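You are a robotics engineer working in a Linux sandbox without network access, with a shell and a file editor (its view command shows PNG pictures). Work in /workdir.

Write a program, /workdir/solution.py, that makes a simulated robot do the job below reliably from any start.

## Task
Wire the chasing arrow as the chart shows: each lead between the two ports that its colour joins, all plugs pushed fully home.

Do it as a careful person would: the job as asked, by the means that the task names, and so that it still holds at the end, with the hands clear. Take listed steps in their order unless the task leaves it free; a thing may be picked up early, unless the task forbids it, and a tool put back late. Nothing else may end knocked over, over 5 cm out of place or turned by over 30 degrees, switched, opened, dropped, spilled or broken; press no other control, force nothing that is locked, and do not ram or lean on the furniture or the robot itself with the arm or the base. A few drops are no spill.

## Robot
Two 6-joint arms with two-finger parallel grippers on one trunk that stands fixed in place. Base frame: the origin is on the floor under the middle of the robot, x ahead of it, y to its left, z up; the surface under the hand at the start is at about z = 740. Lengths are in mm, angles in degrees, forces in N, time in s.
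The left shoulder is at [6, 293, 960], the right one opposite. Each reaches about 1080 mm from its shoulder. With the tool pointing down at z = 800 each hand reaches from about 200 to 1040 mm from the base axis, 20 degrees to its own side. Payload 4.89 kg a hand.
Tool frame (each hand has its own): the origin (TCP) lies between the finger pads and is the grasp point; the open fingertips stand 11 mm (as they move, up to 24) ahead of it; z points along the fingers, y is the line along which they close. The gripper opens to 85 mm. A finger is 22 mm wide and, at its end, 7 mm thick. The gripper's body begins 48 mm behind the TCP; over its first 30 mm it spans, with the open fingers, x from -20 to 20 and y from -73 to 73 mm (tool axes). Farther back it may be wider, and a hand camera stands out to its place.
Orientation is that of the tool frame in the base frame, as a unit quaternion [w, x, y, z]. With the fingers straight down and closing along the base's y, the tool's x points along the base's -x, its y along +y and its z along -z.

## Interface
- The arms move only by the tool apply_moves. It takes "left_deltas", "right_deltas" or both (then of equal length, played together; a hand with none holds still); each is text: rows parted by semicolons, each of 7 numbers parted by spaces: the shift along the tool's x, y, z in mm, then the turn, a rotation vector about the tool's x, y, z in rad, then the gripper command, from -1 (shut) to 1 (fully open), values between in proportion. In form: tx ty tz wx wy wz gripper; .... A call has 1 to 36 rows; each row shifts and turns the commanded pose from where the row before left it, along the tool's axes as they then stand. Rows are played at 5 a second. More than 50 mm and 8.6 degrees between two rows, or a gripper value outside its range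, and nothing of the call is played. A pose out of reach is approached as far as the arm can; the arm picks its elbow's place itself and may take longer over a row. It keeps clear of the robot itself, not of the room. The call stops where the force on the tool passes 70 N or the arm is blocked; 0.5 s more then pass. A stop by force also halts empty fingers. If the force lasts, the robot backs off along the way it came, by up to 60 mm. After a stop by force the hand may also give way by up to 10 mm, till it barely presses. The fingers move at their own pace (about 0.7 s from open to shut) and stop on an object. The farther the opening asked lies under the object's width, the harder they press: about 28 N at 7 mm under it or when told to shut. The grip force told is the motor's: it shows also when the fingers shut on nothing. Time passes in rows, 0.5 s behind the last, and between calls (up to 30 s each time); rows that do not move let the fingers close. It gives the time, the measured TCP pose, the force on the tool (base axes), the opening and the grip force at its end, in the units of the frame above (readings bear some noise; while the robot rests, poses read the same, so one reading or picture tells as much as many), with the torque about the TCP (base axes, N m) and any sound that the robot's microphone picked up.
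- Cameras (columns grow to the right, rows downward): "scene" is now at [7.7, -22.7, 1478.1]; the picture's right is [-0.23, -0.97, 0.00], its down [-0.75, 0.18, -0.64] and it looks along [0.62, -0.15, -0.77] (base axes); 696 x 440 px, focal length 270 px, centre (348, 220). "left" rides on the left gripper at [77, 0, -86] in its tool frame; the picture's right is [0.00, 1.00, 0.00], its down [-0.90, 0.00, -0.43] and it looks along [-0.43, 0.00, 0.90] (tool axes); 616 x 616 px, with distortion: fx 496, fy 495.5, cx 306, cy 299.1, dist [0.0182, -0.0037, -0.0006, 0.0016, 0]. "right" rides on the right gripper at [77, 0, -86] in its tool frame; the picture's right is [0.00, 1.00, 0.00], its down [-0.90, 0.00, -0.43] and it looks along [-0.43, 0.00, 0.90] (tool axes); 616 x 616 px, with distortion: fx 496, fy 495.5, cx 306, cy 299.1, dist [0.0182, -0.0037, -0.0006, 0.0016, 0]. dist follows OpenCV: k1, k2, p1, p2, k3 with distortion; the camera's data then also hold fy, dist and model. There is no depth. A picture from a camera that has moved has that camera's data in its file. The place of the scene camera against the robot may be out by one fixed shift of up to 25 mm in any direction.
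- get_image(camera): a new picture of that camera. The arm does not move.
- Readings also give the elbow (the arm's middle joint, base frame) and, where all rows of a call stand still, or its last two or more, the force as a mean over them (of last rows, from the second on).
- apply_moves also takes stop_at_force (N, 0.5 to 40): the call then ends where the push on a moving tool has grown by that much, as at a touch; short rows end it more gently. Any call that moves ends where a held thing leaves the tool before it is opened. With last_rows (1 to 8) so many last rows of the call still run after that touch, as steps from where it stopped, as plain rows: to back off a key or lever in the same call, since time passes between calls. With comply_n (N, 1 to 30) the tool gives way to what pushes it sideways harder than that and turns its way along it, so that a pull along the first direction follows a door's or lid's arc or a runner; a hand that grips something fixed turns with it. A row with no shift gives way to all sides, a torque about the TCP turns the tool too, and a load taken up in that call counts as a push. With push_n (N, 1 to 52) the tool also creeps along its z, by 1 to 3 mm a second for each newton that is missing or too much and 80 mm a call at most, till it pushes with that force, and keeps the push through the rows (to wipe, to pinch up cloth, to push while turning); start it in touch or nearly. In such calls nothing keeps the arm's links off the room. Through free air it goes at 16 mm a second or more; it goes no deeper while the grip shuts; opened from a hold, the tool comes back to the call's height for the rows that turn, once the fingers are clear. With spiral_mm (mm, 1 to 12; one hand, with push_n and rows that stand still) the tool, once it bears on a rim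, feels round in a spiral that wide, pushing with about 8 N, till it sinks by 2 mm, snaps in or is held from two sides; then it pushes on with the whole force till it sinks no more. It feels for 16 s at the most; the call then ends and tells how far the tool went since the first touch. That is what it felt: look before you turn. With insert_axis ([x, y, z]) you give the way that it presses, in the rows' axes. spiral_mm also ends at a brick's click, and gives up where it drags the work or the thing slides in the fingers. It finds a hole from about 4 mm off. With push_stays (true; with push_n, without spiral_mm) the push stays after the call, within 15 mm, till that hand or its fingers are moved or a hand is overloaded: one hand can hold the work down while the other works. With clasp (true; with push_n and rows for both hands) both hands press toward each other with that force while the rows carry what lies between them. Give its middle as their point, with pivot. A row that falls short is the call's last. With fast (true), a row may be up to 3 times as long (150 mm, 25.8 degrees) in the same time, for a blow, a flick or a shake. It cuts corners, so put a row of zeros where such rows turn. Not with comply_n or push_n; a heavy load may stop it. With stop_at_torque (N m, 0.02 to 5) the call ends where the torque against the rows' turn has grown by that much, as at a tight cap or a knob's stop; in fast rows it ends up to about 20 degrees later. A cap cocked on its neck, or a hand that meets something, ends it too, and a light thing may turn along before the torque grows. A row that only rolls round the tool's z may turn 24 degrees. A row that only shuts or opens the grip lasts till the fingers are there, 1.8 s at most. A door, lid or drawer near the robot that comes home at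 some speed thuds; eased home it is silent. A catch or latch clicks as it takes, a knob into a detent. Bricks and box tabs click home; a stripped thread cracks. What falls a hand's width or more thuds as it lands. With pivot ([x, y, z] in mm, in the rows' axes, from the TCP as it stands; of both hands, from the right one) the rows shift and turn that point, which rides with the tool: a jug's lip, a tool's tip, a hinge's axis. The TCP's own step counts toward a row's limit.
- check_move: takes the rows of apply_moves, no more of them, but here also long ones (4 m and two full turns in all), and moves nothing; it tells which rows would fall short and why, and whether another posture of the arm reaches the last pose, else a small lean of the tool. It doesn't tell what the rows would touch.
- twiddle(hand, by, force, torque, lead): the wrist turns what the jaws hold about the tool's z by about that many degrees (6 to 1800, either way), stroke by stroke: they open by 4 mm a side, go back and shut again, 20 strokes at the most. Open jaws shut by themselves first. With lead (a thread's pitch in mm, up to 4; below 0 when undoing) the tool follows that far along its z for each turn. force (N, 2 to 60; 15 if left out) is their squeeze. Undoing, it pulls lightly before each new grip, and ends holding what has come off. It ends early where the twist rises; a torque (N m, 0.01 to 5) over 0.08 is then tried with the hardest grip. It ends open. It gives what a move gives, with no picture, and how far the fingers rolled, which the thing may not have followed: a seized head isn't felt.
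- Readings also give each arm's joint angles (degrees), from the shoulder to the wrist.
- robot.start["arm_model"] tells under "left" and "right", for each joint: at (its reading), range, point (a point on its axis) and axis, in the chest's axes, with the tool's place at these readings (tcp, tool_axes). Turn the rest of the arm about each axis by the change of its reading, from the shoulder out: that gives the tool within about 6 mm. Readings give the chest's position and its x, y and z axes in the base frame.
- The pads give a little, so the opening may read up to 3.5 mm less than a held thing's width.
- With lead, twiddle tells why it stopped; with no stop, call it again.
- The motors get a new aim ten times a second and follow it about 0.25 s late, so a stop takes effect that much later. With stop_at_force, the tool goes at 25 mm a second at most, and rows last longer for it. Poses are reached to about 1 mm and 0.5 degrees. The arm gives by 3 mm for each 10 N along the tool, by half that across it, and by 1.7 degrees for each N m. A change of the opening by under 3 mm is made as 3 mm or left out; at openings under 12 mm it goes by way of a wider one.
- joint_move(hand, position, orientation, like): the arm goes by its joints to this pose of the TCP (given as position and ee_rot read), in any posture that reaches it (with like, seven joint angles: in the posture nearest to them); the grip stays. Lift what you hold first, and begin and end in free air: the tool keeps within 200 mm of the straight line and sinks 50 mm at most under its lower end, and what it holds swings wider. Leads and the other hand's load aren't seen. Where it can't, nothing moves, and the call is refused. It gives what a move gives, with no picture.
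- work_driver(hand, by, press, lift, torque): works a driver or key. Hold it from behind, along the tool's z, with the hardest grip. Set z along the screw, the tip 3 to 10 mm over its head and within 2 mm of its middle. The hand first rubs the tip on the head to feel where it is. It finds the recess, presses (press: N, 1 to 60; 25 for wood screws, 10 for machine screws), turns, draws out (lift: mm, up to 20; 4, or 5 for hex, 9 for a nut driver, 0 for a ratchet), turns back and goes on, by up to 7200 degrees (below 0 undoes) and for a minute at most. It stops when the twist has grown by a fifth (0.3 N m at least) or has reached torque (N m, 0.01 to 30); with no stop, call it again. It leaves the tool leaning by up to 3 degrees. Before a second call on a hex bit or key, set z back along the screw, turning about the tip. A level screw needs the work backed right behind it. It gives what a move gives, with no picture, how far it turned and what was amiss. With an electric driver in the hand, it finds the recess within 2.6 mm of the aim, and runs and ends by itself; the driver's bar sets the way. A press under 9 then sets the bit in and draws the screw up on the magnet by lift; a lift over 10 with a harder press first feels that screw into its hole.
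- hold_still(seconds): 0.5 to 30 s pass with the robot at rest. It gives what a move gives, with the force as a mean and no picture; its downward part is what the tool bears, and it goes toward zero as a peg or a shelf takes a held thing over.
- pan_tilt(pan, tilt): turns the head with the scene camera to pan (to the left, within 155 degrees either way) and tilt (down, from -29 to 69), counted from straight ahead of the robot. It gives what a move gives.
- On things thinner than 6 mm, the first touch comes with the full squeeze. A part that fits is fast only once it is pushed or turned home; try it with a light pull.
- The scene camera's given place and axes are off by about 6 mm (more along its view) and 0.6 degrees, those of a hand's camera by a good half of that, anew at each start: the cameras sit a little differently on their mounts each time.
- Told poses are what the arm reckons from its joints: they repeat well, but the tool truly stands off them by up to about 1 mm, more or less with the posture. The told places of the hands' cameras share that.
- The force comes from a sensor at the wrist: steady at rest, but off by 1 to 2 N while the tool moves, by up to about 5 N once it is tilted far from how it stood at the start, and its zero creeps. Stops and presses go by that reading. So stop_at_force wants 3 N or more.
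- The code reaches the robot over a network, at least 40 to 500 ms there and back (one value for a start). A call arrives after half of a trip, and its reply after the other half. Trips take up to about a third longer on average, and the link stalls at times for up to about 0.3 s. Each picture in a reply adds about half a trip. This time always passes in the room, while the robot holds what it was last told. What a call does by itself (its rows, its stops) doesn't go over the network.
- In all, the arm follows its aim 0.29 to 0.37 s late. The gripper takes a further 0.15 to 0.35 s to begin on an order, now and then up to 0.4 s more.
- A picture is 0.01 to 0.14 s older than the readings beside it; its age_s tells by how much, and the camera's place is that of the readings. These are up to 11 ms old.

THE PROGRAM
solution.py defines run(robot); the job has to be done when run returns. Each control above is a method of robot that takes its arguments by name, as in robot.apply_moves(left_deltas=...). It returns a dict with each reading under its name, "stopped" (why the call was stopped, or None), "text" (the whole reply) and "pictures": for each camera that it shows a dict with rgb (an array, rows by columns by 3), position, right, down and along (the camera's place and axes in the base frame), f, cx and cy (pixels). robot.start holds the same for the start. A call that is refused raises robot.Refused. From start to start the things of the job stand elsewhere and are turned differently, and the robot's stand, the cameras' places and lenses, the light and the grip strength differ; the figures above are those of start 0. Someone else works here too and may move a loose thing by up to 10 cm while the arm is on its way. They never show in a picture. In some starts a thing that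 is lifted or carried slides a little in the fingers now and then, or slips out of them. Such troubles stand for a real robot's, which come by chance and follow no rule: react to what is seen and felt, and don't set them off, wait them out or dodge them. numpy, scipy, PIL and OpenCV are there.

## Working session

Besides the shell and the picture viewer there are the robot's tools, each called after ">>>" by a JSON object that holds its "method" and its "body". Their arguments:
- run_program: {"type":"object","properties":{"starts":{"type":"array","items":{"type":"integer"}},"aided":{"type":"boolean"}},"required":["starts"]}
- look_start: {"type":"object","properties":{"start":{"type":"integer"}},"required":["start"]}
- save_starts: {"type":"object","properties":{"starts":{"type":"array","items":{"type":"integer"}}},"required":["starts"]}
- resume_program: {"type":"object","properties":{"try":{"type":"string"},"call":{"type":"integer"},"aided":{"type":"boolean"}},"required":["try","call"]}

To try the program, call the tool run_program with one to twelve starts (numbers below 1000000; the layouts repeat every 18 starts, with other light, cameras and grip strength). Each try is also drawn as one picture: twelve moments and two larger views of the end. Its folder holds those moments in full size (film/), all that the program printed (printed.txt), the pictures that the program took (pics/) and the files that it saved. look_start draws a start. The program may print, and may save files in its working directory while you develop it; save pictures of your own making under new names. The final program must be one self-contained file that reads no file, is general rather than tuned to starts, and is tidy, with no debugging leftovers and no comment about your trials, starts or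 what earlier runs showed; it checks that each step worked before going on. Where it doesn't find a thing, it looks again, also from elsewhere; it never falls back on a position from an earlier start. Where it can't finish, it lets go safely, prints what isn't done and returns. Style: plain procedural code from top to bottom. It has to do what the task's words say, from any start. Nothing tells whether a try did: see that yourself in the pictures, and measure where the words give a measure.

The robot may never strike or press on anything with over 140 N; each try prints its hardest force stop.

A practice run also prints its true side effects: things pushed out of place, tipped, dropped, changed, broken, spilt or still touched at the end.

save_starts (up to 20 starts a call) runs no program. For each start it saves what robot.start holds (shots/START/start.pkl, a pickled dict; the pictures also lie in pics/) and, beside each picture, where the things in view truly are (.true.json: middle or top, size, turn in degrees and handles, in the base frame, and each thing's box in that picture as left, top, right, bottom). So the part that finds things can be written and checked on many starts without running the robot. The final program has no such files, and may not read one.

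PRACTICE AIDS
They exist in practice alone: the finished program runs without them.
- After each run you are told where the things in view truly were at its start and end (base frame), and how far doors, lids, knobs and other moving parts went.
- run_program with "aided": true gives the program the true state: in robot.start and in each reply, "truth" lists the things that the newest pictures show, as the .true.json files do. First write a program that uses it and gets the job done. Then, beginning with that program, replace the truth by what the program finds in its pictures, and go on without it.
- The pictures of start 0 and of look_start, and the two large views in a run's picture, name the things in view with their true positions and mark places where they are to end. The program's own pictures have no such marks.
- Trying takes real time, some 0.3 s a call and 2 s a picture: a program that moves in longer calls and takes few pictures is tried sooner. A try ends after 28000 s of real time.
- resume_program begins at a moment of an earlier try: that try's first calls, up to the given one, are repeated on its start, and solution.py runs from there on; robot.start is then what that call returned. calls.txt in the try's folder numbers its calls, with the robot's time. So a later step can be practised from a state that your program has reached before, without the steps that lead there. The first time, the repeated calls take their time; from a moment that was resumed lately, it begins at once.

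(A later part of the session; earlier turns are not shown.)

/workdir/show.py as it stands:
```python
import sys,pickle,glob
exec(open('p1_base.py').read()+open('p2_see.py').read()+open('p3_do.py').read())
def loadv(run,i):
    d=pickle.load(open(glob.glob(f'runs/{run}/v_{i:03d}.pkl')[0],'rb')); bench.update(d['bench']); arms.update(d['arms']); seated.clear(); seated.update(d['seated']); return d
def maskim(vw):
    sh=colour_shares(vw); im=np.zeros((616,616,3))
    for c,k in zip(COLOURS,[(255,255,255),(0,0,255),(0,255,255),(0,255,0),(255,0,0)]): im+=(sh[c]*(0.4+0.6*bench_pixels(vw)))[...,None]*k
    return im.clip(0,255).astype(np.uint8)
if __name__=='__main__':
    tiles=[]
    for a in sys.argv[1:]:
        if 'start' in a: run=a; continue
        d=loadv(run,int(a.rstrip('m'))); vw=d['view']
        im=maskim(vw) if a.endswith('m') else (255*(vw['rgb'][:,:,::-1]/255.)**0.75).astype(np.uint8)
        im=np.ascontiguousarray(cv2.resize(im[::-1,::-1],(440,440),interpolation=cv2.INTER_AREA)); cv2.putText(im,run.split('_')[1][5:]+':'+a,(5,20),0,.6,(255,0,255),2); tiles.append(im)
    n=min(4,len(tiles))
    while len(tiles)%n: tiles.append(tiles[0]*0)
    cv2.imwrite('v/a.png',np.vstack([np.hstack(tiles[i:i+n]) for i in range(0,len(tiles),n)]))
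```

```bash
cd /workdir && grep -E "look_at_port \('3'|green" runs/017_start6/log.txt | cut -c1-150; echo; grep -vE "survey 2|STOP: the force on the tool changed|take .* True" runs/017_start13/log.txt | sed 's/\(-> \[[^,]*,[^,]*,[^,]*\),.*/\1../' | cut -c1-140; python3 show.py 017_start13 0 4 7 10 11 12 20 23 29 38 47 61
```

```text
53 #39 v-1 read_chart {'black': ['OUT', 'IN'], 'red': ['1', 'B'], 'yellow': ['2', 'D'], 'green': ['3', 'A'], 'blue': ['4', 'C']}
184 #102 v13 find_holds green u,v [-72.05, -514.27] yaw -91 m 0.97 cov 0 -> ['SQ', 45, 70, 95, 120, 170, 195, 220, 245, 270, 295, 320, 345]
220 #118 v15 look_at_port ('A', 'green') 0.75 true [801.0, -255.0, 768.0] -90.0 91 port [814.1, -255.3, 768.1]
313 #167 v28 find_holds green u,v [-130.51, 11.16] yaw 124 m 0.95 cov 0 -> ['SQ', 45, 135, 390]
347 #183 v30 look_at_port ('3', 'green') 0.16 true [801.0, -72.0, 768.0] 65.0 90 port [813.5, -72.5, 768.5]
667 #353 v69 look_at_port ('3', 'green') -0.09 true [801.0, -72.0, 768.0] 55.0 90 port [813.5, -72.5, 768.5]
673 #358 v71 look_at_port ('A', 'green') 0.62 true [801.0, -255.0, 768.0] -90.0 90 port [814.1, -255.3, 768.1]

62 #39 v-1 read_chart {'black': ['OUT', 'IN'], 'red': ['1', 'B'], 'yellow': ['2', 'D'], 'green': ['3', 'A'], 'blue': ['4', 'C']}
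71 #44 v2 find_holds red u,v [-16.69, -591.71] yaw -100 m 0.97 cov 0 -> ['SQ']
97 #52 v3 held_offsets [0.25, -0.5] true ahead 3.7 side -0.2 drop 19.8 (exp 19.9) tilt 90 dyaw 0
105    #56 right STOP: None | heard snap [847.0, -314.0, 787.6] F [-0.8, -0.8, -6.5] gap 12.2 42.9 []
109 #57 v3 press True snap depth 0.4
114 #61 v4 look_at_port ('B', 'red') 0.58 true [851.0, -315.0, 768.0] -90.0 90 port [864.1, -314.7, 768.6]
124 #66 v7 find_holds blue u,v [-28.16, -145.83] yaw 85 m 0.97 cov 0 -> [65, 90, 250..
138 #73 v7 take left s=65 False tip 108.9 gap 15.6 F 0.0
150 #80 v10 find_holds green u,v [-58.63, -37.16] yaw 96 m 0.97 cov 0 -> ['SQ', 45, 70..
168 #87 v11 held_offsets [-0.5, -1.0] true ahead 3.2 side -0.2 drop 20.0 (exp 20.3) tilt 90 dyaw 1
176 #91 v11 press False None depth -9.1
199 #98 v11 press False None depth -9.6
201 #99 v11 clear_spot [-108.0, -28.0]
219 #107 v12 look_at_port ('3', 'green') None true [755.0, 33.0, 746.0] -72.0 90 port [864.8, -71.7, 767.6]
229 #112 v15 find_holds blue u,v [-72.81, -655.15] yaw -95 m 0.97 cov 0 -> ['SQ', 45, 70..
252 #119 v16 held_offsets [-0.5, -0.25] true ahead 3.8 side -1.3 drop 19.6 (exp 19.4) tilt 90 dyaw 0
264 #124 v16 press True snap depth 0.5
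269 #128 v17 look_at_port ('C', 'blue') 0.26 true [851.0, -375.0, 768.0] -90.0 91 port [864.2, -374.8, 768.6]
278 #133 v20 find_holds blue u,v [-24.45, -132.39] yaw 98 m 0.97 cov 0 -> [80, 155, 180..
293 #140 v20 take left s=80 False tip 105.0 gap 16.3 F 0.1
305 #147 v23 find_holds green u,v [-109.6, -21.94] yaw 18 m 0.97 cov 0 -> [0, 75, 100..
316 #151 v23 clear_spot [-106.0, -14.0]
334 #161 v26 find_holds green u,v [-105.69, -13.76] yaw 22 m 0.97 cov 0 -> [0, 85, 110..
345 #165 v26 clear_spot [-106.0, -10.0]
364 #175 v29 find_holds green u,v [-105.54, -9.82] yaw 25 m 0.97 cov 0 -> [0, 85, 110..
374 #179 v29 clear_spot [-106.0, -8.0]
392 #189 v32 find_holds green u,v [-105.43, -7.88] yaw 26 m 0.97 cov 0 -> [0, 80, 105..
403 #193 v32 clear_spot [-104.0, -4.0]
422 #203 v35 find_holds green u,v [-104.7, -3.59] yaw 28 m 0.97 cov 0 -> [0, 85, 110..
432 #207 v35 clear_spot [-102.0, -2.0]
450 #217 v38 find_holds green u,v [-101.58, -0.57] yaw 32 m 0.97 cov 0 -> [0, 85, 110..
461 #221 v38 clear_spot [-102.0, 2.0]
480 #231 v41 find_holds green u,v [-102.46, 3.0] yaw 35 m 0.97 cov 0 -> [0, 90, 115..
491 #235 v41 clear_spot [-102.0, 4.0]
509 #245 v44 find_holds green u,v [-102.54, 4.88] yaw 37 m 0.97 cov 0 -> [0, 90, 115..
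520 #249 v44 clear_spot [-102.0, 6.0]
538 #259 v47 find_holds green u,v [-102.11, 6.61] yaw 38 m 0.97 cov 0 -> [0, 90, 115..
549 #263 v47 clear_spot [-102.0, 6.0]
568 #273 v50 find_holds green u,v [-102.34, 5.68] yaw 38 m 0.97 cov 0 -> [0, 90, 115..
578 #277 v50 clear_spot [-102.0, 6.0]
597 #287 v53 find_holds green u,v [-102.53, 6.86] yaw 39 m 0.97 cov 0 -> [0, 95, 120..
607 #291 v53 clear_spot [-102.0, 8.0]
626 #301 v56 find_holds green u,v [-102.65, 8.32] yaw 40 m 0.97 cov 0 -> [0, 95, 120..
636 #305 v56 clear_spot [-128.0, 8.0]
656 #315 v59 find_holds green u,v [-128.57, 8.04] yaw 41 m 0.97 cov 0 -> ['SQ', 65, 90..
676 #322 v60 held_offsets [-0.25, 0.0] true ahead 4.1 side 0.5 drop 18.8 (exp 19.1) tilt 90 dyaw 0
690    #329 left STOP: None | heard snap [846.8, -71.7, 786.8] F [-6.4, -8.0, -0.2] gap 12.2 42.6 []
693 #330 v60 press True snap depth -3.5
699 #334 v61 look_at_port ('3', 'green') 3.58 true [848.0, -72.0, 767.0] -90.0 91 port [864.8, -71.7, 767.6]
```

View /workdir/v/a.png

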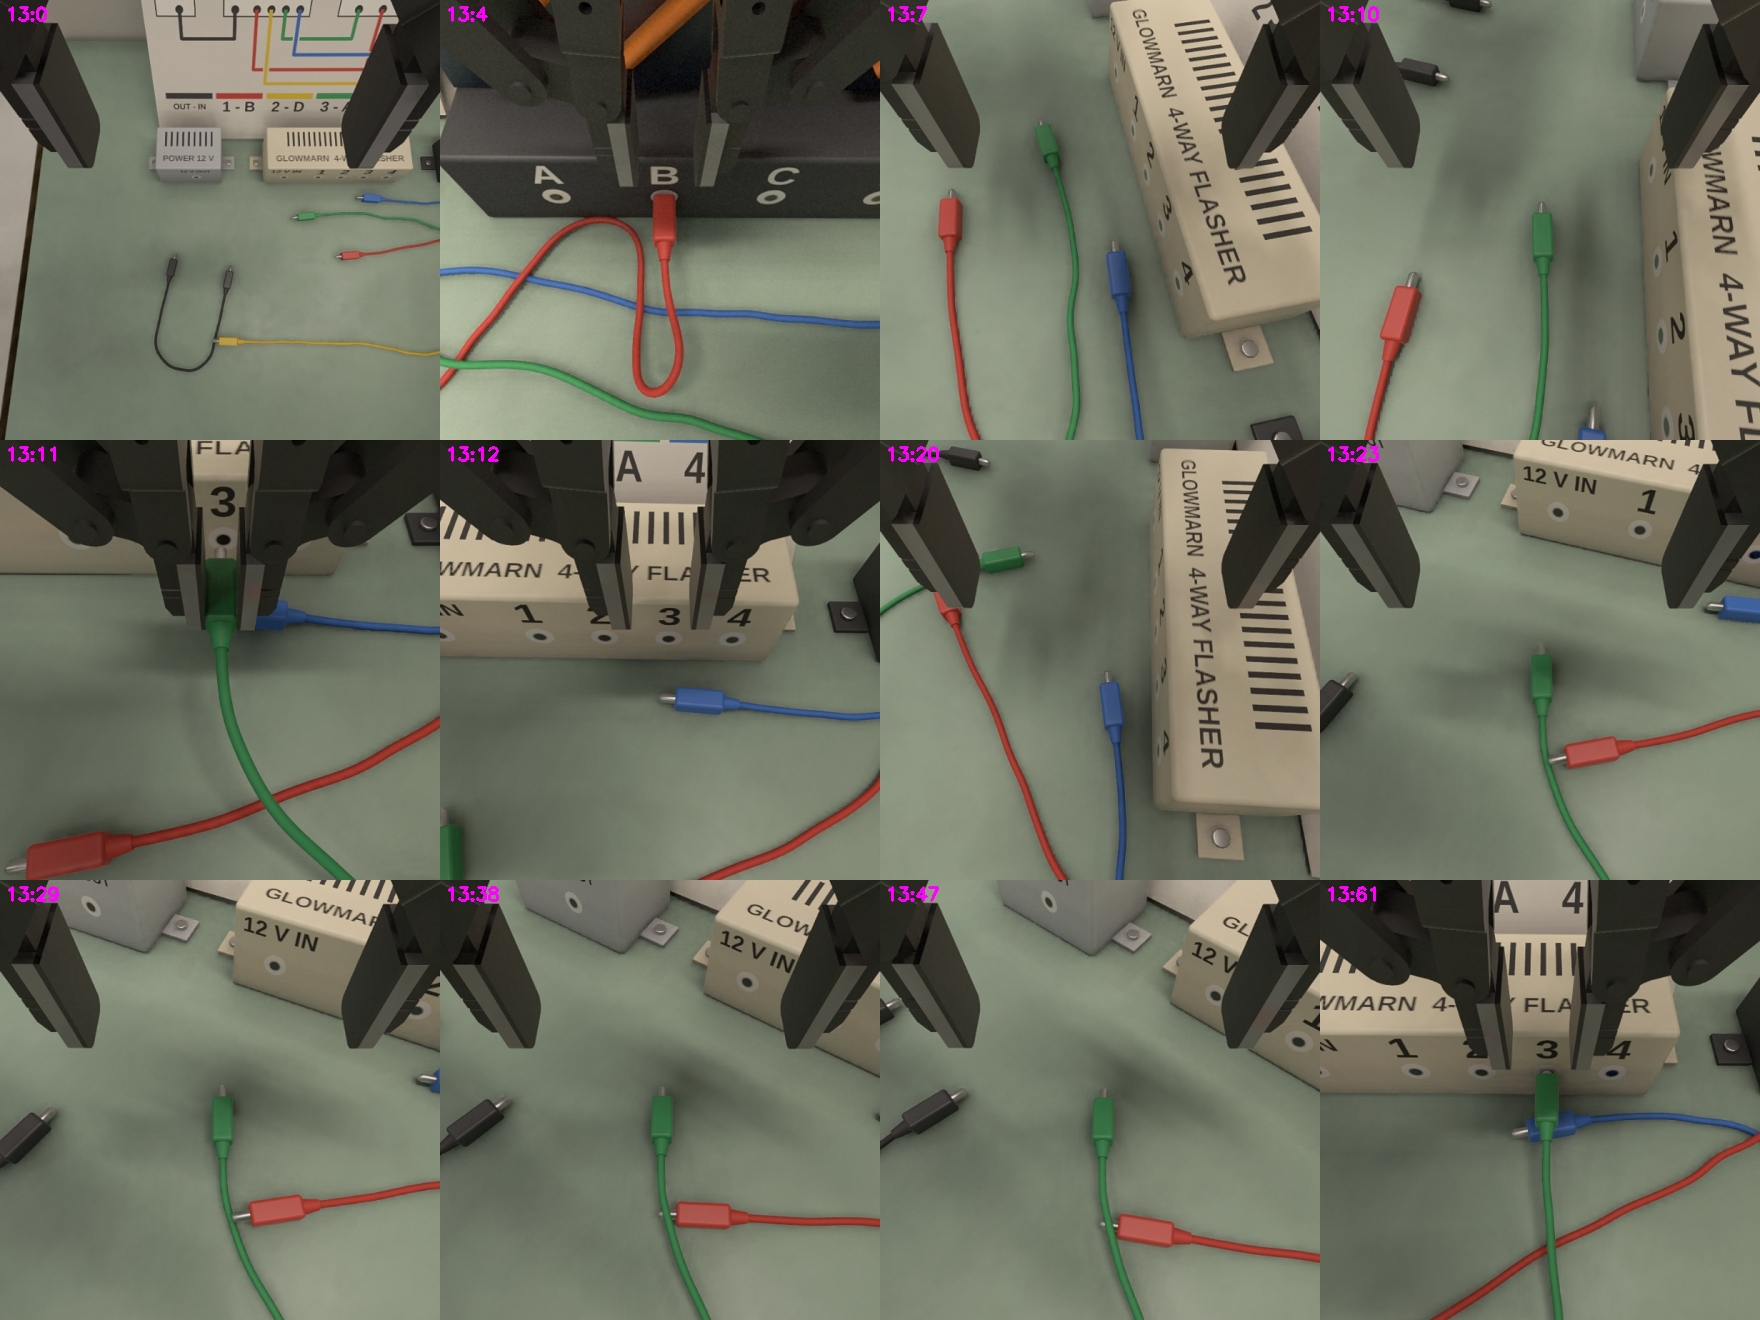

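```bash
cd /workdir && wc -l p1_base.py p2_see.py p3_do.py dev2.py rep.py show.py && cat p1_base.py
```

```text
  353 p1_base.py
  239 p2_see.py
  365 p3_do.py
   66 dev2.py
   28 rep.py
   18 show.py
 1069 total
"""Wire the chasing arrow as its chart shows.

The hand cameras find the ports, are calibrated on them and read the chart. Then each plug is
found on the bench, taken from above, carried to its port, pushed home and checked.
Lengths are in mm, angles in degrees, forces in N.
"""
import cv2
import numpy as np
from scipy import ndimage
from scipy.optimize import least_squares, minimize
from scipy.spatial.transform import Rotation

HANDS = ("left", "right")
COLOURS = ("black", "red", "yellow", "green", "blue")
PORTS = ("OUT", "IN", "1", "2", "3", "4", "A", "B", "C", "D")  # from left to right
BOX_PORTS = {"power": ("OUT",), "flasher": ("IN", "1", "2", "3", "4"), "arrow": ("A", "B", "C", "D")}
PORT_PITCH = {"flasher": (0, 55, 91, 127, 163), "arrow": (0, 60, 120, 180)}

BENCH_Z = 740.0       # nominal; the ports give the measured height
PORT_HEIGHT = 28.0    # of a port's middle above the bench
HOLE_RADIUS = 3.2
HALF_LENGTH = 13.7    # of a plug's square body
HALF_WIDTH = 6.0
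PIN_LENGTH = 9.2
CONE_LENGTH = 9.5
FINGERTIP = 24.0      # ahead of the TCP when the fingers are nearly shut
SHUT = 0.0
OPEN = 85.0
UP = np.array([0.0, 0.0, 1.0])

arms = {}   # per hand: commanded position, yaw, tilt and gap, and the camera's mount error
bench = {}  # measured: the ports, the bench's height, the direction of the row of boxes
latest = {}  # the robot's last readings


class Unfinished(Exception):
    """The job cannot be carried on."""


# ---------------------------------------------------------------- moving

def heading(yaw):
    return np.array([np.cos(np.radians(yaw)), np.sin(np.radians(yaw)), 0.0])


def wrap(angle):
    return (angle + 180.0) % 360.0 - 180.0


def tool_axes(yaw, tilt):
    """Fingers down, leaning forward by tilt, with the hand camera looking toward yaw."""
    return Rotation.from_euler("ZY", [yaw, -tilt], degrees=True).as_matrix() @ np.diag([-1.0, 1.0, -1.0])


def measured(hand):
    w, x, y, z = latest[hand + "_ee_rot"]
    return np.array(latest[hand + "_position"], float), Rotation.from_quat([x, y, z, w]).as_matrix()


def adopt_measured(hand):
    """Take the measured pose as the commanded one."""
    arm = arms[hand]
    arm["at"], arm["axes"] = measured(hand)
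    axes = arm["axes"]
    yaw = np.degrees(np.arctan2(-axes[0, 1], axes[1, 1]))
    arm["yaw"] += wrap(yaw - arm["yaw"])
    arm["tilt"] = np.degrees(np.arctan2(axes[:, 2] @ heading(yaw), -axes[2, 2]))


def rows_to(hand, at, yaw, tilt, gap, count):
    arm = arms[hand]
    rows, before = [], arm["axes"]
    for share in np.arange(1, count + 1) / count:
        after = tool_axes(arm["yaw"] + share * (yaw - arm["yaw"]), arm["tilt"] + share * (tilt - arm["tilt"]))
        shift = before.T @ (at - arm["at"]) / count
        rows.append([*shift, *Rotation.from_matrix(before.T @ after).as_rotvec(), 2 * gap / OPEN - 1])
        before = after
    return rows


def as_text(rows):
    return "; ".join(" ".join(f"{value:.5f}" for value in row) for row in rows)


def move(robot, hand, at=None, yaw=None, tilt=None, gap=None, step=45.0, rest=0, **options):
    """Go in a straight line; what is left out stays as it is. True if nothing stopped the move."""
    arm = arms[hand]
    at = arm["at"] if at is None else np.array(at, float)
    yaw = arm["yaw"] if yaw is None else yaw
    tilt = arm["tilt"] if tilt is None else tilt
    gap = arm["gap"] if gap is None else gap
    turn = np.hypot(yaw - arm["yaw"], tilt - arm["tilt"])
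    count = int(np.ceil(max(1.0, np.linalg.norm(at - arm["at"]) / step, turn / 8.0)))
    rows = rows_to(hand, at, yaw, tilt, gap, count)
    rows += [[0.0] * 6 + rows[-1][6:]] * rest
    start_yaw = arm["yaw"]
    arm.update(at=at, yaw=yaw, tilt=tilt, gap=gap, axes=tool_axes(yaw, tilt))
    for first in range(0, len(rows), 36):
        latest.update(robot.apply_moves(**{hand + "_deltas": as_text(rows[first:first + 36])}, **options))
        if latest["stopped"]:
            arm["yaw"] = (start_yaw + yaw) / 2
            adopt_measured(hand)
            return False
    return True


# ---------------------------------------------------------------- cameras

def with_mount(picture, mount):
    """The picture's camera, corrected by a shift and a turn in its own axes."""
    axes = np.array([picture["right"], picture["down"], picture["along"]], float).T
    matrix = np.array([[picture["f"], 0, picture["cx"]], [0, picture["fy"], picture["cy"]], [0, 0, 1.0]])
    return {"rgb": picture["rgb"], "picture": picture, "matrix": matrix, "dist": np.array(picture["dist"], float),
            "at": np.array(picture["position"], float) + axes @ mount[:3],
            "axes": axes @ Rotation.from_rotvec(mount[3:], degrees=True).as_matrix()}


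def snap(robot, hand):
    view = with_mount(robot.get_image(camera=hand)["pictures"][hand], arms[hand]["mount"])
    view["tool"] = measured(hand)
    view["gap"] = latest[hand + "_finger_gap"]
    return view


def project(view, points):
    """Pixels of points (any shape ending in 3)."""
    local = (np.asarray(points, float) - view["at"]) @ view["axes"]
    depth = np.maximum(local[..., 2], 1e-3)
    x, y = np.clip(local[..., 0] / depth, -1.5, 1.5), np.clip(local[..., 1] / depth, -1.5, 1.5)
    k1, k2, p1, p2, k3 = view["dist"]
    r2 = x * x + y * y
    radial = 1 + r2 * (k1 + r2 * (k2 + r2 * k3))
    u = x * radial + 2 * p1 * x * y + p2 * (r2 + 2 * x * x)
    v = y * radial + p1 * (r2 + 2 * y * y) + 2 * p2 * x * y
    matrix = view["matrix"]
    return np.stack([matrix[0, 0] * u + matrix[0, 2], matrix[1, 1] * v + matrix[1, 2]], -1)


def on_level(view, pixels, z):
    """Where the rays through the pixels meet the level z."""
    flat = cv2.undistortPoints(np.array(pixels, float).reshape(-1, 1, 2), view["matrix"], view["dist"])[:, 0]
    rays = np.c_[flat, np.ones(len(flat))] @ view["axes"].T
    return view["at"] + rays * ((z - view["at"][2]) / np.minimum(rays[:, 2], -1e-6))[:, None]


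def sample(view, image, points):
    """The image's values at a grid of points; zero outside the picture."""
    pixels = project(view, points).astype(np.float32)
    return cv2.remap(image, pixels[..., 0], pixels[..., 1], cv2.INTER_LINEAR)


def grey(view):
    if "grey" not in view:
        view["grey"] = cv2.GaussianBlur(view["rgb"].astype(np.float32).mean(2), (0, 0), 0.6)
    return view["grey"]


# ---------------------------------------------------------------- ports and chart

def ring_near(view, point, reach):
    """Look for a port's dark hole in its light ring around the point: its pixel and a score."""
    pitch, half = 0.2, 28
    span = np.arange(-half - int(reach / pitch), half + int(reach / pitch) + 1) * pitch
    points = point + span[None, :, None] * heading(bench["yaw"] + 90) + span[:, None, None] * UP
    patch = sample(view, grey(view), points)
    radius = np.hypot(*np.mgrid[-half:half + 1, -half:half + 1]) * pitch
    pattern = np.clip((radius - HOLE_RADIUS) * 0.8 + 0.5, 0, 1).astype(np.float32)
    inside = radius < half * pitch
    scores = np.nan_to_num(cv2.matchTemplate(patch, pattern, cv2.TM_CCOEFF_NORMED, mask=inside.astype(np.float32)),
                           nan=0.0, posinf=0.0, neginf=0.0)
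    row, col = np.unravel_index(scores.argmax(), scores.shape)
    found = patch[row:row + 2 * half + 1, col:col + 2 * half + 1]
    clear = found[radius < 2].mean() < 0.7 * found[inside & (radius > 4.2)].mean() and found.min() > 0
    return project(view, points[row + half, col + half]), float(scores[row, col]) * clear


def find_rings(view):
    """All that looks like a port, placed at the ports' height: rows of x, y, z and score."""
    dark = cv2.GaussianBlur(grey(view), (0, 0), 1.3)
    dark = 1 - dark / (cv2.GaussianBlur(grey(view), (0, 0), 3.5) + 3)
    rows, cols = np.nonzero((dark == ndimage.maximum_filter(dark, 5)) & (dark > 0.1))
    rings = []
    for point in on_level(view, np.c_[cols, rows], bench["z"] + PORT_HEIGHT):
        if np.linalg.norm(point - view["at"]) < 850:
            pixel, score = ring_near(view, point, 1.5)
            if score > 0.75:
                rings.append([*on_level(view, pixel, point[2])[0], score])
    return np.array(rings).reshape(-1, 4)


def match_row(rings, pitch):
    """The rings that stand in a row at the given distances, from left to right, or None."""
    best, best_score = None, 0.82
    shares = np.array(pitch)[:, None] / pitch[-1]
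    for first in rings[:, :3]:
        for last in rings[:, :3]:
            span = last - first
            if abs(np.linalg.norm(span) / pitch[-1] - 1) > 0.05 or -span[1] < 0.85 * pitch[-1]:
                continue
            apart = np.linalg.norm((first + shares * span)[:, None] - rings[None, :, :3], axis=2)
            chosen = rings[apart.argmin(1)]
            if apart.min(1).max() < 3 and chosen[:, 3].mean() > best_score:
                best, best_score = chosen[:, :3], chosen[:, 3].mean()
    return best


def set_row():
    """The row's direction and the bench's height, from the ports known so far."""
    points = np.array(list(bench["ports"].values()))
    bench["yaw"] = -np.degrees(np.arctan(np.polyfit(points[:, 1], points[:, 0], 1)[0]))
    bench["z"] = points[:, 2].mean() - PORT_HEIGHT


def beside(port, ahead, left, height):
    """A point placed from a port along the row's axes, at a height above the bench."""
    point = bench["ports"][port] + ahead * heading(bench["yaw"]) + left * heading(bench["yaw"] + 90)
    return np.array([point[0], point[1], bench["z"] + height])


def note_ports(view):
    """Add the boxes that this view shows to the known ports."""
    ports, rings = bench["ports"], find_rings(view)
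    for box, pitch in PORT_PITCH.items():
        row = match_row(rings, pitch)
        if row is not None:
            ports.update(zip(BOX_PORTS[box], row))
    if "IN" in ports and len(rings):
        along = (ports["IN"] - ports["4"]) / np.linalg.norm(ports["IN"] - ports["4"])
        left = (rings[:, :3] - ports["IN"]) @ along
        off = np.linalg.norm(rings[:, :3] - ports["IN"] - left[:, None] * along, axis=1)
        scores = rings[:, 3] * (left > 70) * (left < 320) * (off < 12)
        if scores.max() > 0.82:
            ports["OUT"] = rings[scores.argmax(), :3]


def find_ports(robot):
    """Look along the bench from a safe height until all three boxes are found."""
    needs = {"left": BOX_PORTS["power"] + BOX_PORTS["flasher"], "right": BOX_PORTS["arrow"]}
    lanes = {"left": (130, 280, 0), "right": (-330, -200, -460)}
    for hand in HANDS:
        move(robot, hand, [arms[hand]["at"][0], arms[hand]["at"][1], 1030], gap=OPEN)
    for hand in HANDS:
        for x, y in [(x, y) for x in (520, 620, 430) for y in lanes[hand]]:
            move(robot, hand, [x, y, 980], 0, 32, rest=1)
            note_ports(snap(robot, hand))
            if all(port in bench["ports"] for port in needs[hand]):
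                break
        else:
            raise Unfinished("the boxes' ports were not found")
        move(robot, hand, [480, 250 if hand == "left" else -450, 1030], 0, 10)
    set_row()


def adjust(views, names, mount):
    """Fit the camera's mount error and the named ports to the rings seen in the views."""
    points = np.array([bench["ports"][name] for name in names])
    for reach in (11, 3):
        seen = []
        for view in views:
            view = with_mount(view["picture"], mount)
            for index, point in enumerate(points):
                col, row = project(view, point)
                if 25 < col < 591 and 25 < row < 345:
                    pixel, score = ring_near(view, point, reach)
                    if score > 0.88:
                        seen.append((view["picture"], index, pixel))
        if not seen:
            return mount, points, np.zeros(len(names)), np.inf
        prior = points.ravel()

        def misses(x):
            errors = [project(with_mount(picture, x[:6]), x[6 + 3 * i:9 + 3 * i]) - pixel for picture, i, pixel in seen]
            return np.r_[np.ravel(errors), x[:3] / 30, x[3:6] / 3, (x[6:] - prior) / 300]

        fit = least_squares(misses, np.r_[mount, prior], loss="soft_l1", f_scale=0.5)
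        mount, points = fit.x[:6], fit.x[6:].reshape(-1, 3)
    counts = np.bincount([index for _, index, _ in seen], minlength=len(names))
    return mount, points, counts, np.median(np.abs(fit.fun[:2 * len(seen)]))


def calibrate(robot, hand, names):
    """Look at the hand's ports from several sides; this fixes both them and the camera's mount."""
    middle = names[len(names) // 2]
    poses = [(middle, -90, 15, 140, 0, 28), (middle, -65, -35, 145, 40, 20), (middle, -55, 15, 205, 0, 0),
             (middle, -65, 65, 145, -40, 20), (names[0], -60, -60, 170, 15, 8), (names[0], -150, -60, 130, 0, 42),
             (names[0], -85, -10, 140, -25, 25)]
    views = []
    for nudge in (0, 25, -25):
        for port, ahead, left, height, yaw, tilt in poses:
            move(robot, hand, beside(port, ahead, left + nudge, height), bench["yaw"] + yaw, tilt, rest=1)
            views.append(snap(robot, hand))
        mount, points, counts, error = adjust(views, names, arms[hand]["mount"])
        if counts.min() >= 3 and error < 0.5:
            arms[hand]["mount"] = mount
            bench["ports"].update(zip(names, points))
            return
    raise Unfinished(f"the {hand} camera could not measure its ports")


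def chart_strokes(view):
    """The colours of the chart's ten lines where they leave the ports, from left to right, or None."""
    lean = heading(bench["yaw"]) * 0.5 + UP * 0.866
    points = (beside("IN", 80, 0, 0) + np.arange(90, 320.0)[:, None, None] * lean
              - np.arange(-300, 300.0)[None, :, None] * heading(bench["yaw"] + 90))
    image = sample(view, cv2.GaussianBlur(view["rgb"].astype(np.float32), (0, 0), 0.6), points) + 4
    paper = np.percentile(image[:, 200:400].reshape(-1, 3), 70, axis=0)
    red, green, blue = np.moveaxis(image / paper, -1, 0)
    darkest = np.minimum(np.minimum(red, green), blue)
    level = ndimage.grey_closing(darkest, (1, 21))
    ink = (darkest < 0.62 * level) & (level > 0.6)
    votes = {}
    for row in range(len(ink)):
        labels, count = ndimage.label(ink[row])
        strokes = []
        for (run,) in ndimage.find_objects(labels):
            if run.stop - run.start >= 3:
                r, g, b = (channel[row, run].mean() for channel in (red, green, blue))
                if max(r, g, b) < 1.35 * min(r, g, b):
                    strokes.append("black")
                elif r > 0.9 * g and r > b:
                    strokes.append("red" if r - g > g - b else "yellow")
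                else:
                    strokes.append("green" if g > b else "blue")
        if sorted(strokes) == sorted(COLOURS * 2):
            votes[tuple(strokes)] = votes.get(tuple(strokes), 0) + 1
    best = max(votes, key=votes.get, default=None)
    return best if best and votes[best] >= max(6, 0.7 * sum(votes.values())) else None


def read_chart(robot):
    """For each colour, the two ports that it joins, the left one first."""
    for ahead, left, height, tilt in ((-130, 0, 350, 48), (-70, -50, 320, 50), (-70, 50, 320, 50), (-170, 0, 280, 58)):
        move(robot, "left", beside("IN", ahead, left, height), bench["yaw"], tilt, rest=1)
        strokes = chart_strokes(snap(robot, "left"))
        if strokes:
            return {colour: [port for port, stroke in zip(PORTS, strokes) if stroke == colour] for colour in COLOURS}
    raise Unfinished("the chart could not be read")


def lookout(robot, hand):
    """Go to the place from which the hand's camera overlooks its half of the bench."""
    at = beside("OUT", -150, -40, 460) if hand == "left" else beside("C", -150, 10, 460)
    if np.linalg.norm(at - arms[hand]["at"]) > 10:
        move(robot, hand, at, bench["yaw"], -12, OPEN, rest=1)
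        adopt_measured(hand)


def begin(robot):
    latest.update(robot.start)
    bench.update(ports={}, z=BENCH_Z, yaw=0.0)
    for hand in HANDS:
        arms[hand] = {"yaw": 0.0, "gap": OPEN, "mount": np.zeros(6)}
        adopt_measured(hand)
```

```bash
cd /workdir && cat p2_see.py
```

```text
# ---------------------------------------------------------------- leads and plugs

TINTS = {"black": (0.14, 0.13), "red": (1.0, 0.05), "yellow": (0.31, -0.84), "green": (-0.52, -0.33),
         "blue": (-0.27, 0.66)}  # log(red / green) and log(blue / green), less those of the bench
# The boxes, their tabs, the sign and the chart, each placed from a port.
FIXTURES = (("OUT", 0, 70, -40, 60, 0, 60), ("IN", 0, 70, -190, 30, 0, 60), ("A", 0, 70, -230, 50, 0, 60),
            ("OUT", 25, 45, -62, 82, 0, 5), ("IN", 25, 45, -212, 52, 0, 5), ("A", 25, 45, -252, 72, 0, 5),
            ("A", 34, 70, -230, 50, 0, 192), ("IN", 80, 250, -210, 210, 0, 265))
MAP_AHEAD = np.arange(-470.0, 76.0)   # the bench's map in steps of 1 mm, from the IN port
MAP_LEFT = np.arange(-770.0, 351.0)

seated = {}  # port: colour of the plug in it


def from_port(port, points):
    """How far points lie ahead and to the left of a port."""
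    offset = np.asarray(points, float) - bench["ports"][port]
    return offset @ heading(bench["yaw"]), offset @ heading(bench["yaw"] + 90)


def fixed_blocks():
    """The fixtures and the seated plugs: port, near and far side, right and left end, bottom and top."""
    plug = (-2 * HALF_LENGTH - CONE_LENGTH, 0, -HALF_WIDTH, HALF_WIDTH, PORT_HEIGHT - HALF_WIDTH, PORT_HEIGHT + HALF_WIDTH)
    return list(FIXTURES) + [(port, *plug) for port in seated]


def fixed_height(points, margin):
    height = np.zeros(np.shape(points)[:-1])
    for port, near, far, right_end, left_end, _, top in fixed_blocks():
        ahead, left = from_port(port, points)
        inside = (ahead > near - margin) & (ahead < far + margin) & (left > right_end - margin) & (left < left_end + margin)
        height = np.maximum(height, inside * top)
    return height


def bench_pixels(view):
    """One where the picture shows the bench or loose things, zero where it shows fixtures or seated plugs."""
    if "bench" not in view:
        mask = np.ones(view["rgb"].shape[:2], np.float32)
        for port, near, far, right_end, left_end, bottom, top in fixed_blocks():
            points = [beside(port, ahead, left, height) for ahead in (near - 2, far + 2) for height in (bottom - 1, top + 1)
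                      for left in np.linspace(right_end - 2, left_end + 2, 15)]
            cv2.fillConvexPoly(mask, cv2.convexHull(project(view, points).round().astype(np.int32)), 0)
        view["bench"] = mask
    return view["bench"]


def colour_shares(view):
    """For each colour, how much each pixel looks like it, from 0 to 1."""
    if "shares" not in view:
        image = cv2.GaussianBlur(view["rgb"].astype(np.float32), (0, 0), 0.8) + 8
        tint = np.log(image[..., [0, 2]] / image[..., [1]])
        tint -= np.median(tint[:330].reshape(-1, 2), axis=0)
        light = image.mean(2)
        size = int(np.clip(16000 / (view["at"][2] - bench["z"]), 25, 121))
        around = cv2.morphologyEx(cv2.blur(light, (5, 5)), cv2.MORPH_CLOSE, np.ones((size, size), np.uint8))
        darkness = np.log(np.maximum(around, 0.8 * np.median(light[:330])) / light)
        shares = {}
        for colour, (a, b) in TINTS.items():
            strength = np.hypot(a, b)
            share = (tint[..., 0] * a + tint[..., 1] * b) / strength ** 2
            off = np.abs(tint[..., 0] * b - tint[..., 1] * a) / strength
            share = share * (off < 0.06 + 0.35 * strength * share)
            if colour == "black":
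                share = np.minimum(share * (share < 2) * np.interp(size, [35, 70], [2, 1]), darkness / 0.55)
            shares[colour] = np.clip((share - 0.25) / 0.3, 0, 1).astype(np.float32)
        coloured = np.max([shares[colour] for colour in COLOURS if colour != "black"], axis=0)
        shares["black"] *= 1 - cv2.dilate(coloured, np.ones((3, 3), np.uint8))
        view["shares"] = shares
    return view["shares"]


def in_sight(view, points):
    """Which points are in the picture, and neither behind the fingers nor behind something fixed."""
    tcp, axes = view["tool"]
    eye, rays = (view["at"] - tcp) @ axes, (points - view["at"]) @ axes
    inward = np.maximum(-rays[..., 0], 1e-6)
    tip = FINGERTIP - 13 * (view["gap"] / OPEN) ** 2
    behind = eye[2] + rays[..., 2] * (eye[0] - 14) / inward < tip + 2
    between = np.abs(eye[1] + rays[..., 1] * (eye[0] + 14) / inward) < view["gap"] / 2 - 3
    return (between | ~behind) & (sample(view, bench_pixels(view), points) > 0.99)


def plug_outline(points, eye, centre, yaw):
    """How far points level with a plug's middle lie outside its outline, cord included, as seen from eye."""
    along, across = (points - centre) @ heading(yaw), (points - centre) @ heading(yaw + 90)
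    slope = (centre - eye) / (eye[2] - centre[2])
    a, b = HALF_WIDTH * slope @ heading(yaw), HALF_WIDTH * slope @ heading(yaw + 90)
    corners = (np.abs(along * b - across * a) - HALF_LENGTH * abs(b) - HALF_WIDTH * abs(a)) / (np.hypot(a, b) + 1e-6)
    body = np.maximum(np.maximum(np.abs(along) - HALF_LENGTH - abs(a), np.abs(across) - HALF_WIDTH - abs(b)), corners)
    radius = np.interp(-along, [HALF_LENGTH, HALF_LENGTH + CONE_LENGTH], [3.8, 2.1]) * np.hypot(1, b / HALF_WIDTH)
    return np.minimum(body, np.maximum(np.abs(across) - radius, along))


def patch_around(centre, yaw, back, front, side, pitch):
    """A level grid of points around a centre, and how far along and across the yaw each lies."""
    along, across = np.meshgrid(np.arange(-back, front + 0.01, pitch), np.arange(-side, side + 0.01, pitch), indexing="ij")
    return centre + along[..., None] * heading(yaw) + across[..., None] * heading(yaw + 90), along, across


def evidence(view, colour, points):
    """The colour's share at the points, and that of the other leads."""
    shares = {name: sample(view, share, points) for name, share in colour_shares(view).items()}
    return shares.pop(colour), np.max(list(shares.values()), axis=0)


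def fit_outline(view, points, own, weight, centre, yaw):
    """Shift and turn a plug's outline onto the points of its colour: its middle, its yaw and how well it fits."""
    def outline(x):
        return np.clip(0.5 - plug_outline(points, view["at"], centre + [x[0], x[1], 0], yaw + x[2]) / 2, 0, 1)

    x = least_squares(lambda x: (weight * (outline(x) - own)).ravel(), np.zeros(3), max_nfev=15).x
    model = outline(x)
    misses = weight * (model - own) ** 2 * np.where(model > own, 1.5, 0.5)  # other cords may lie beside it
    return centre + [x[0], x[1], 0], wrap(yaw + x[2]), 1 - misses.sum() / max((weight * model).sum(), 1)


def fit_plug(view, colour, centre, yaw):
    """Fit a plug lying on the bench to the picture, beginning at the given place."""
    for _ in range(2):
        points, along, across = patch_around(centre, yaw, 38, 32, 14, 1.0)
        own, other = evidence(view, colour, points)
        clear = in_sight(view, points)
        pin = (along > HALF_LENGTH + 3) & (along < HALF_LENGTH + PIN_LENGTH + 2) & (np.abs(across) < 4)
        weight = clear * (1 - other) * ~pin
        centre, yaw, match = fit_outline(view, points, own, weight, centre, yaw)
    body = (np.abs(along) < HALF_LENGTH - 3) & (np.abs(across) < HALF_WIDTH - 2)
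    match *= min(1, (weight * own)[body].mean() / 0.6) * (clear[body].mean() > 0.8)
    return {"colour": colour, "at": centre, "yaw": yaw, "match": match, "covered": other[body].mean() > 0.05,
            "range": np.linalg.norm(centre - view["at"])}


def map_points(height):
    return beside("IN", 0, 0, height) + (MAP_AHEAD[:, None, None] * heading(bench["yaw"])
                                         + MAP_LEFT[None, :, None] * heading(bench["yaw"] + 90))


def plugs_in(view, colours):
    """The loose plugs of these colours that a view shows."""
    points = map_points(HALF_WIDTH)
    free = in_sight(view, points)
    plugs = []
    for colour in colours:
        solid = cv2.GaussianBlur(sample(view, colour_shares(view)[colour], points) * free, (0, 0), 4)
        for _ in range(6):
            row, col = np.unravel_index(solid.argmax(), solid.shape)
            if solid[row, col] < 0.62:
                break
            around = patch_around(points[row, col], 0, 20, 20, 20, 2.0)[0]
            own = evidence(view, colour, around)[0]
            yaw = max(range(-180, 180, 15), key=lambda yaw: (
                (own - 0.5) * (plug_outline(around, view["at"], points[row, col], yaw) < 0)).sum())
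            plug = max((fit_plug(view, colour, points[row, col], yaw + turn) for turn in (0, 180)),
                       key=lambda plug: plug["match"])
            cv2.circle(solid, (int(col), int(row)), 12, 0, -1)
            if plug["match"] > 0.6:
                plugs.append(plug)
                solid[np.linalg.norm(points - plug["at"], axis=2) < 23] = 0
    return plugs


def best_plugs(plugs, wanted):
    """Of the sightings, the best for each plug, and no more of a colour than are wanted."""
    chosen = []
    for plug in sorted(plugs, key=lambda plug: plug["range"] / 5000 - plug["match"]):
        same = [other for other in chosen if other["colour"] == plug["colour"]]
        if len(same) < wanted[plug["colour"]] and all(np.linalg.norm(other["at"] - plug["at"]) > 14 for other in same):
            chosen.append(plug)
    return chosen


def lead_map(views):
    """For each colour, where it lies on the bench, each place taken from the nearest view of it."""
    points = map_points(3)
    cover = {colour: np.zeros(points.shape[:2], np.float32) for colour in COLOURS}
    nearest = np.full(points.shape[:2], np.inf)
    for view in views:
        distance = np.linalg.norm(points - view["at"], axis=2)
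        better = in_sight(view, points) & (distance < nearest)
        nearest[better] = distance[better]
        for colour, share in colour_shares(view).items():
            cover[colour][better] = sample(view, share, points)[better]
    return cover


def on_map(layer, points):
    ahead, left = from_port("IN", points)
    return ndimage.map_coordinates(layer, [ahead - MAP_AHEAD[0], left - MAP_LEFT[0]], order=1)


def trace_cord(cover, plug):
    """Follow the cord from the plug: its distance from the plug's middle, place and direction, every 5 mm."""
    others = np.max([cover[colour] for colour in COLOURS if colour != plug["colour"]], axis=0)
    likely = cv2.GaussianBlur(np.maximum(cover[plug["colour"]], 0.4 * others), (0, 0), 1.2)
    point, yaw, cord = plug["at"] - 25 * heading(plug["yaw"]), plug["yaw"], []
    for distance in range(30, 400, 5):
        turns = yaw + np.arange(-30, 31, 3.0)
        probes = point - np.array([[reach * heading(turn) for reach in (5, 8, 12, 16)] for turn in turns])
        scores = on_map(likely, probes).mean(1) - 0.002 * np.abs(turns - yaw)
        if scores.max() < 0.2:
            break
        yaw = turns[scores.argmax()]
        point = point - 5 * heading(yaw)
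        cord.append((distance, point, wrap(yaw)))
    return cord


def close_evidence(view, colour, points):
    """As evidence, for a plug seen before a box or between the fingers, where black is told by contrast."""
    own, other = evidence(view, colour, points)
    if colour == "black":
        dark = -np.log(sample(view, grey(view), points) + 8)
        low, high = np.percentile(dark, [15, 85])
        own = np.clip((dark - low) / max(high - low, 0.4) * 3 - 1, 0, 1)
        return own, other
    return own, other * (other > sample(view, colour_shares(view)["black"], points))


def gap_at_port(view, port, colour):
    """How far the plug in a port stands off its box, or None if no plug of that colour is in it."""
    home = bench["ports"][port] - HALF_LENGTH * heading(bench["yaw"])
    points, _, _ = patch_around(home, bench["yaw"], 34, 20, 10, 0.5)
    own, other = close_evidence(view, colour, points)
    centre, yaw, match = fit_outline(view, points, own, 1 - other, home - 2 * heading(bench["yaw"]), bench["yaw"])
    ahead, left = from_port(port, centre)
    gap = -ahead - HALF_LENGTH
    return gap if match > 0.75 and -2.5 < gap < 11 and abs(left) < 4 and abs(yaw - bench["yaw"]) < 12 else None


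def shift_along(view, colour, centre, yaw, start, end, side):
    """How far ahead of centre the plug seems to lie, going by its outline between start and end."""
    points, _, across = patch_around(centre, yaw, -start, end, side, 0.4)
    own, _ = close_evidence(view, colour, points)
    shifts = np.arange(-12, 12.01, 0.25)
    misses = [np.average((np.clip(0.5 - plug_outline(points, view["at"], centre + shift * heading(yaw), yaw), 0, 1)
                          - own) ** 2, weights=np.abs(across) > 2) for shift in shifts]
    return shifts[np.argmin(misses)]
```

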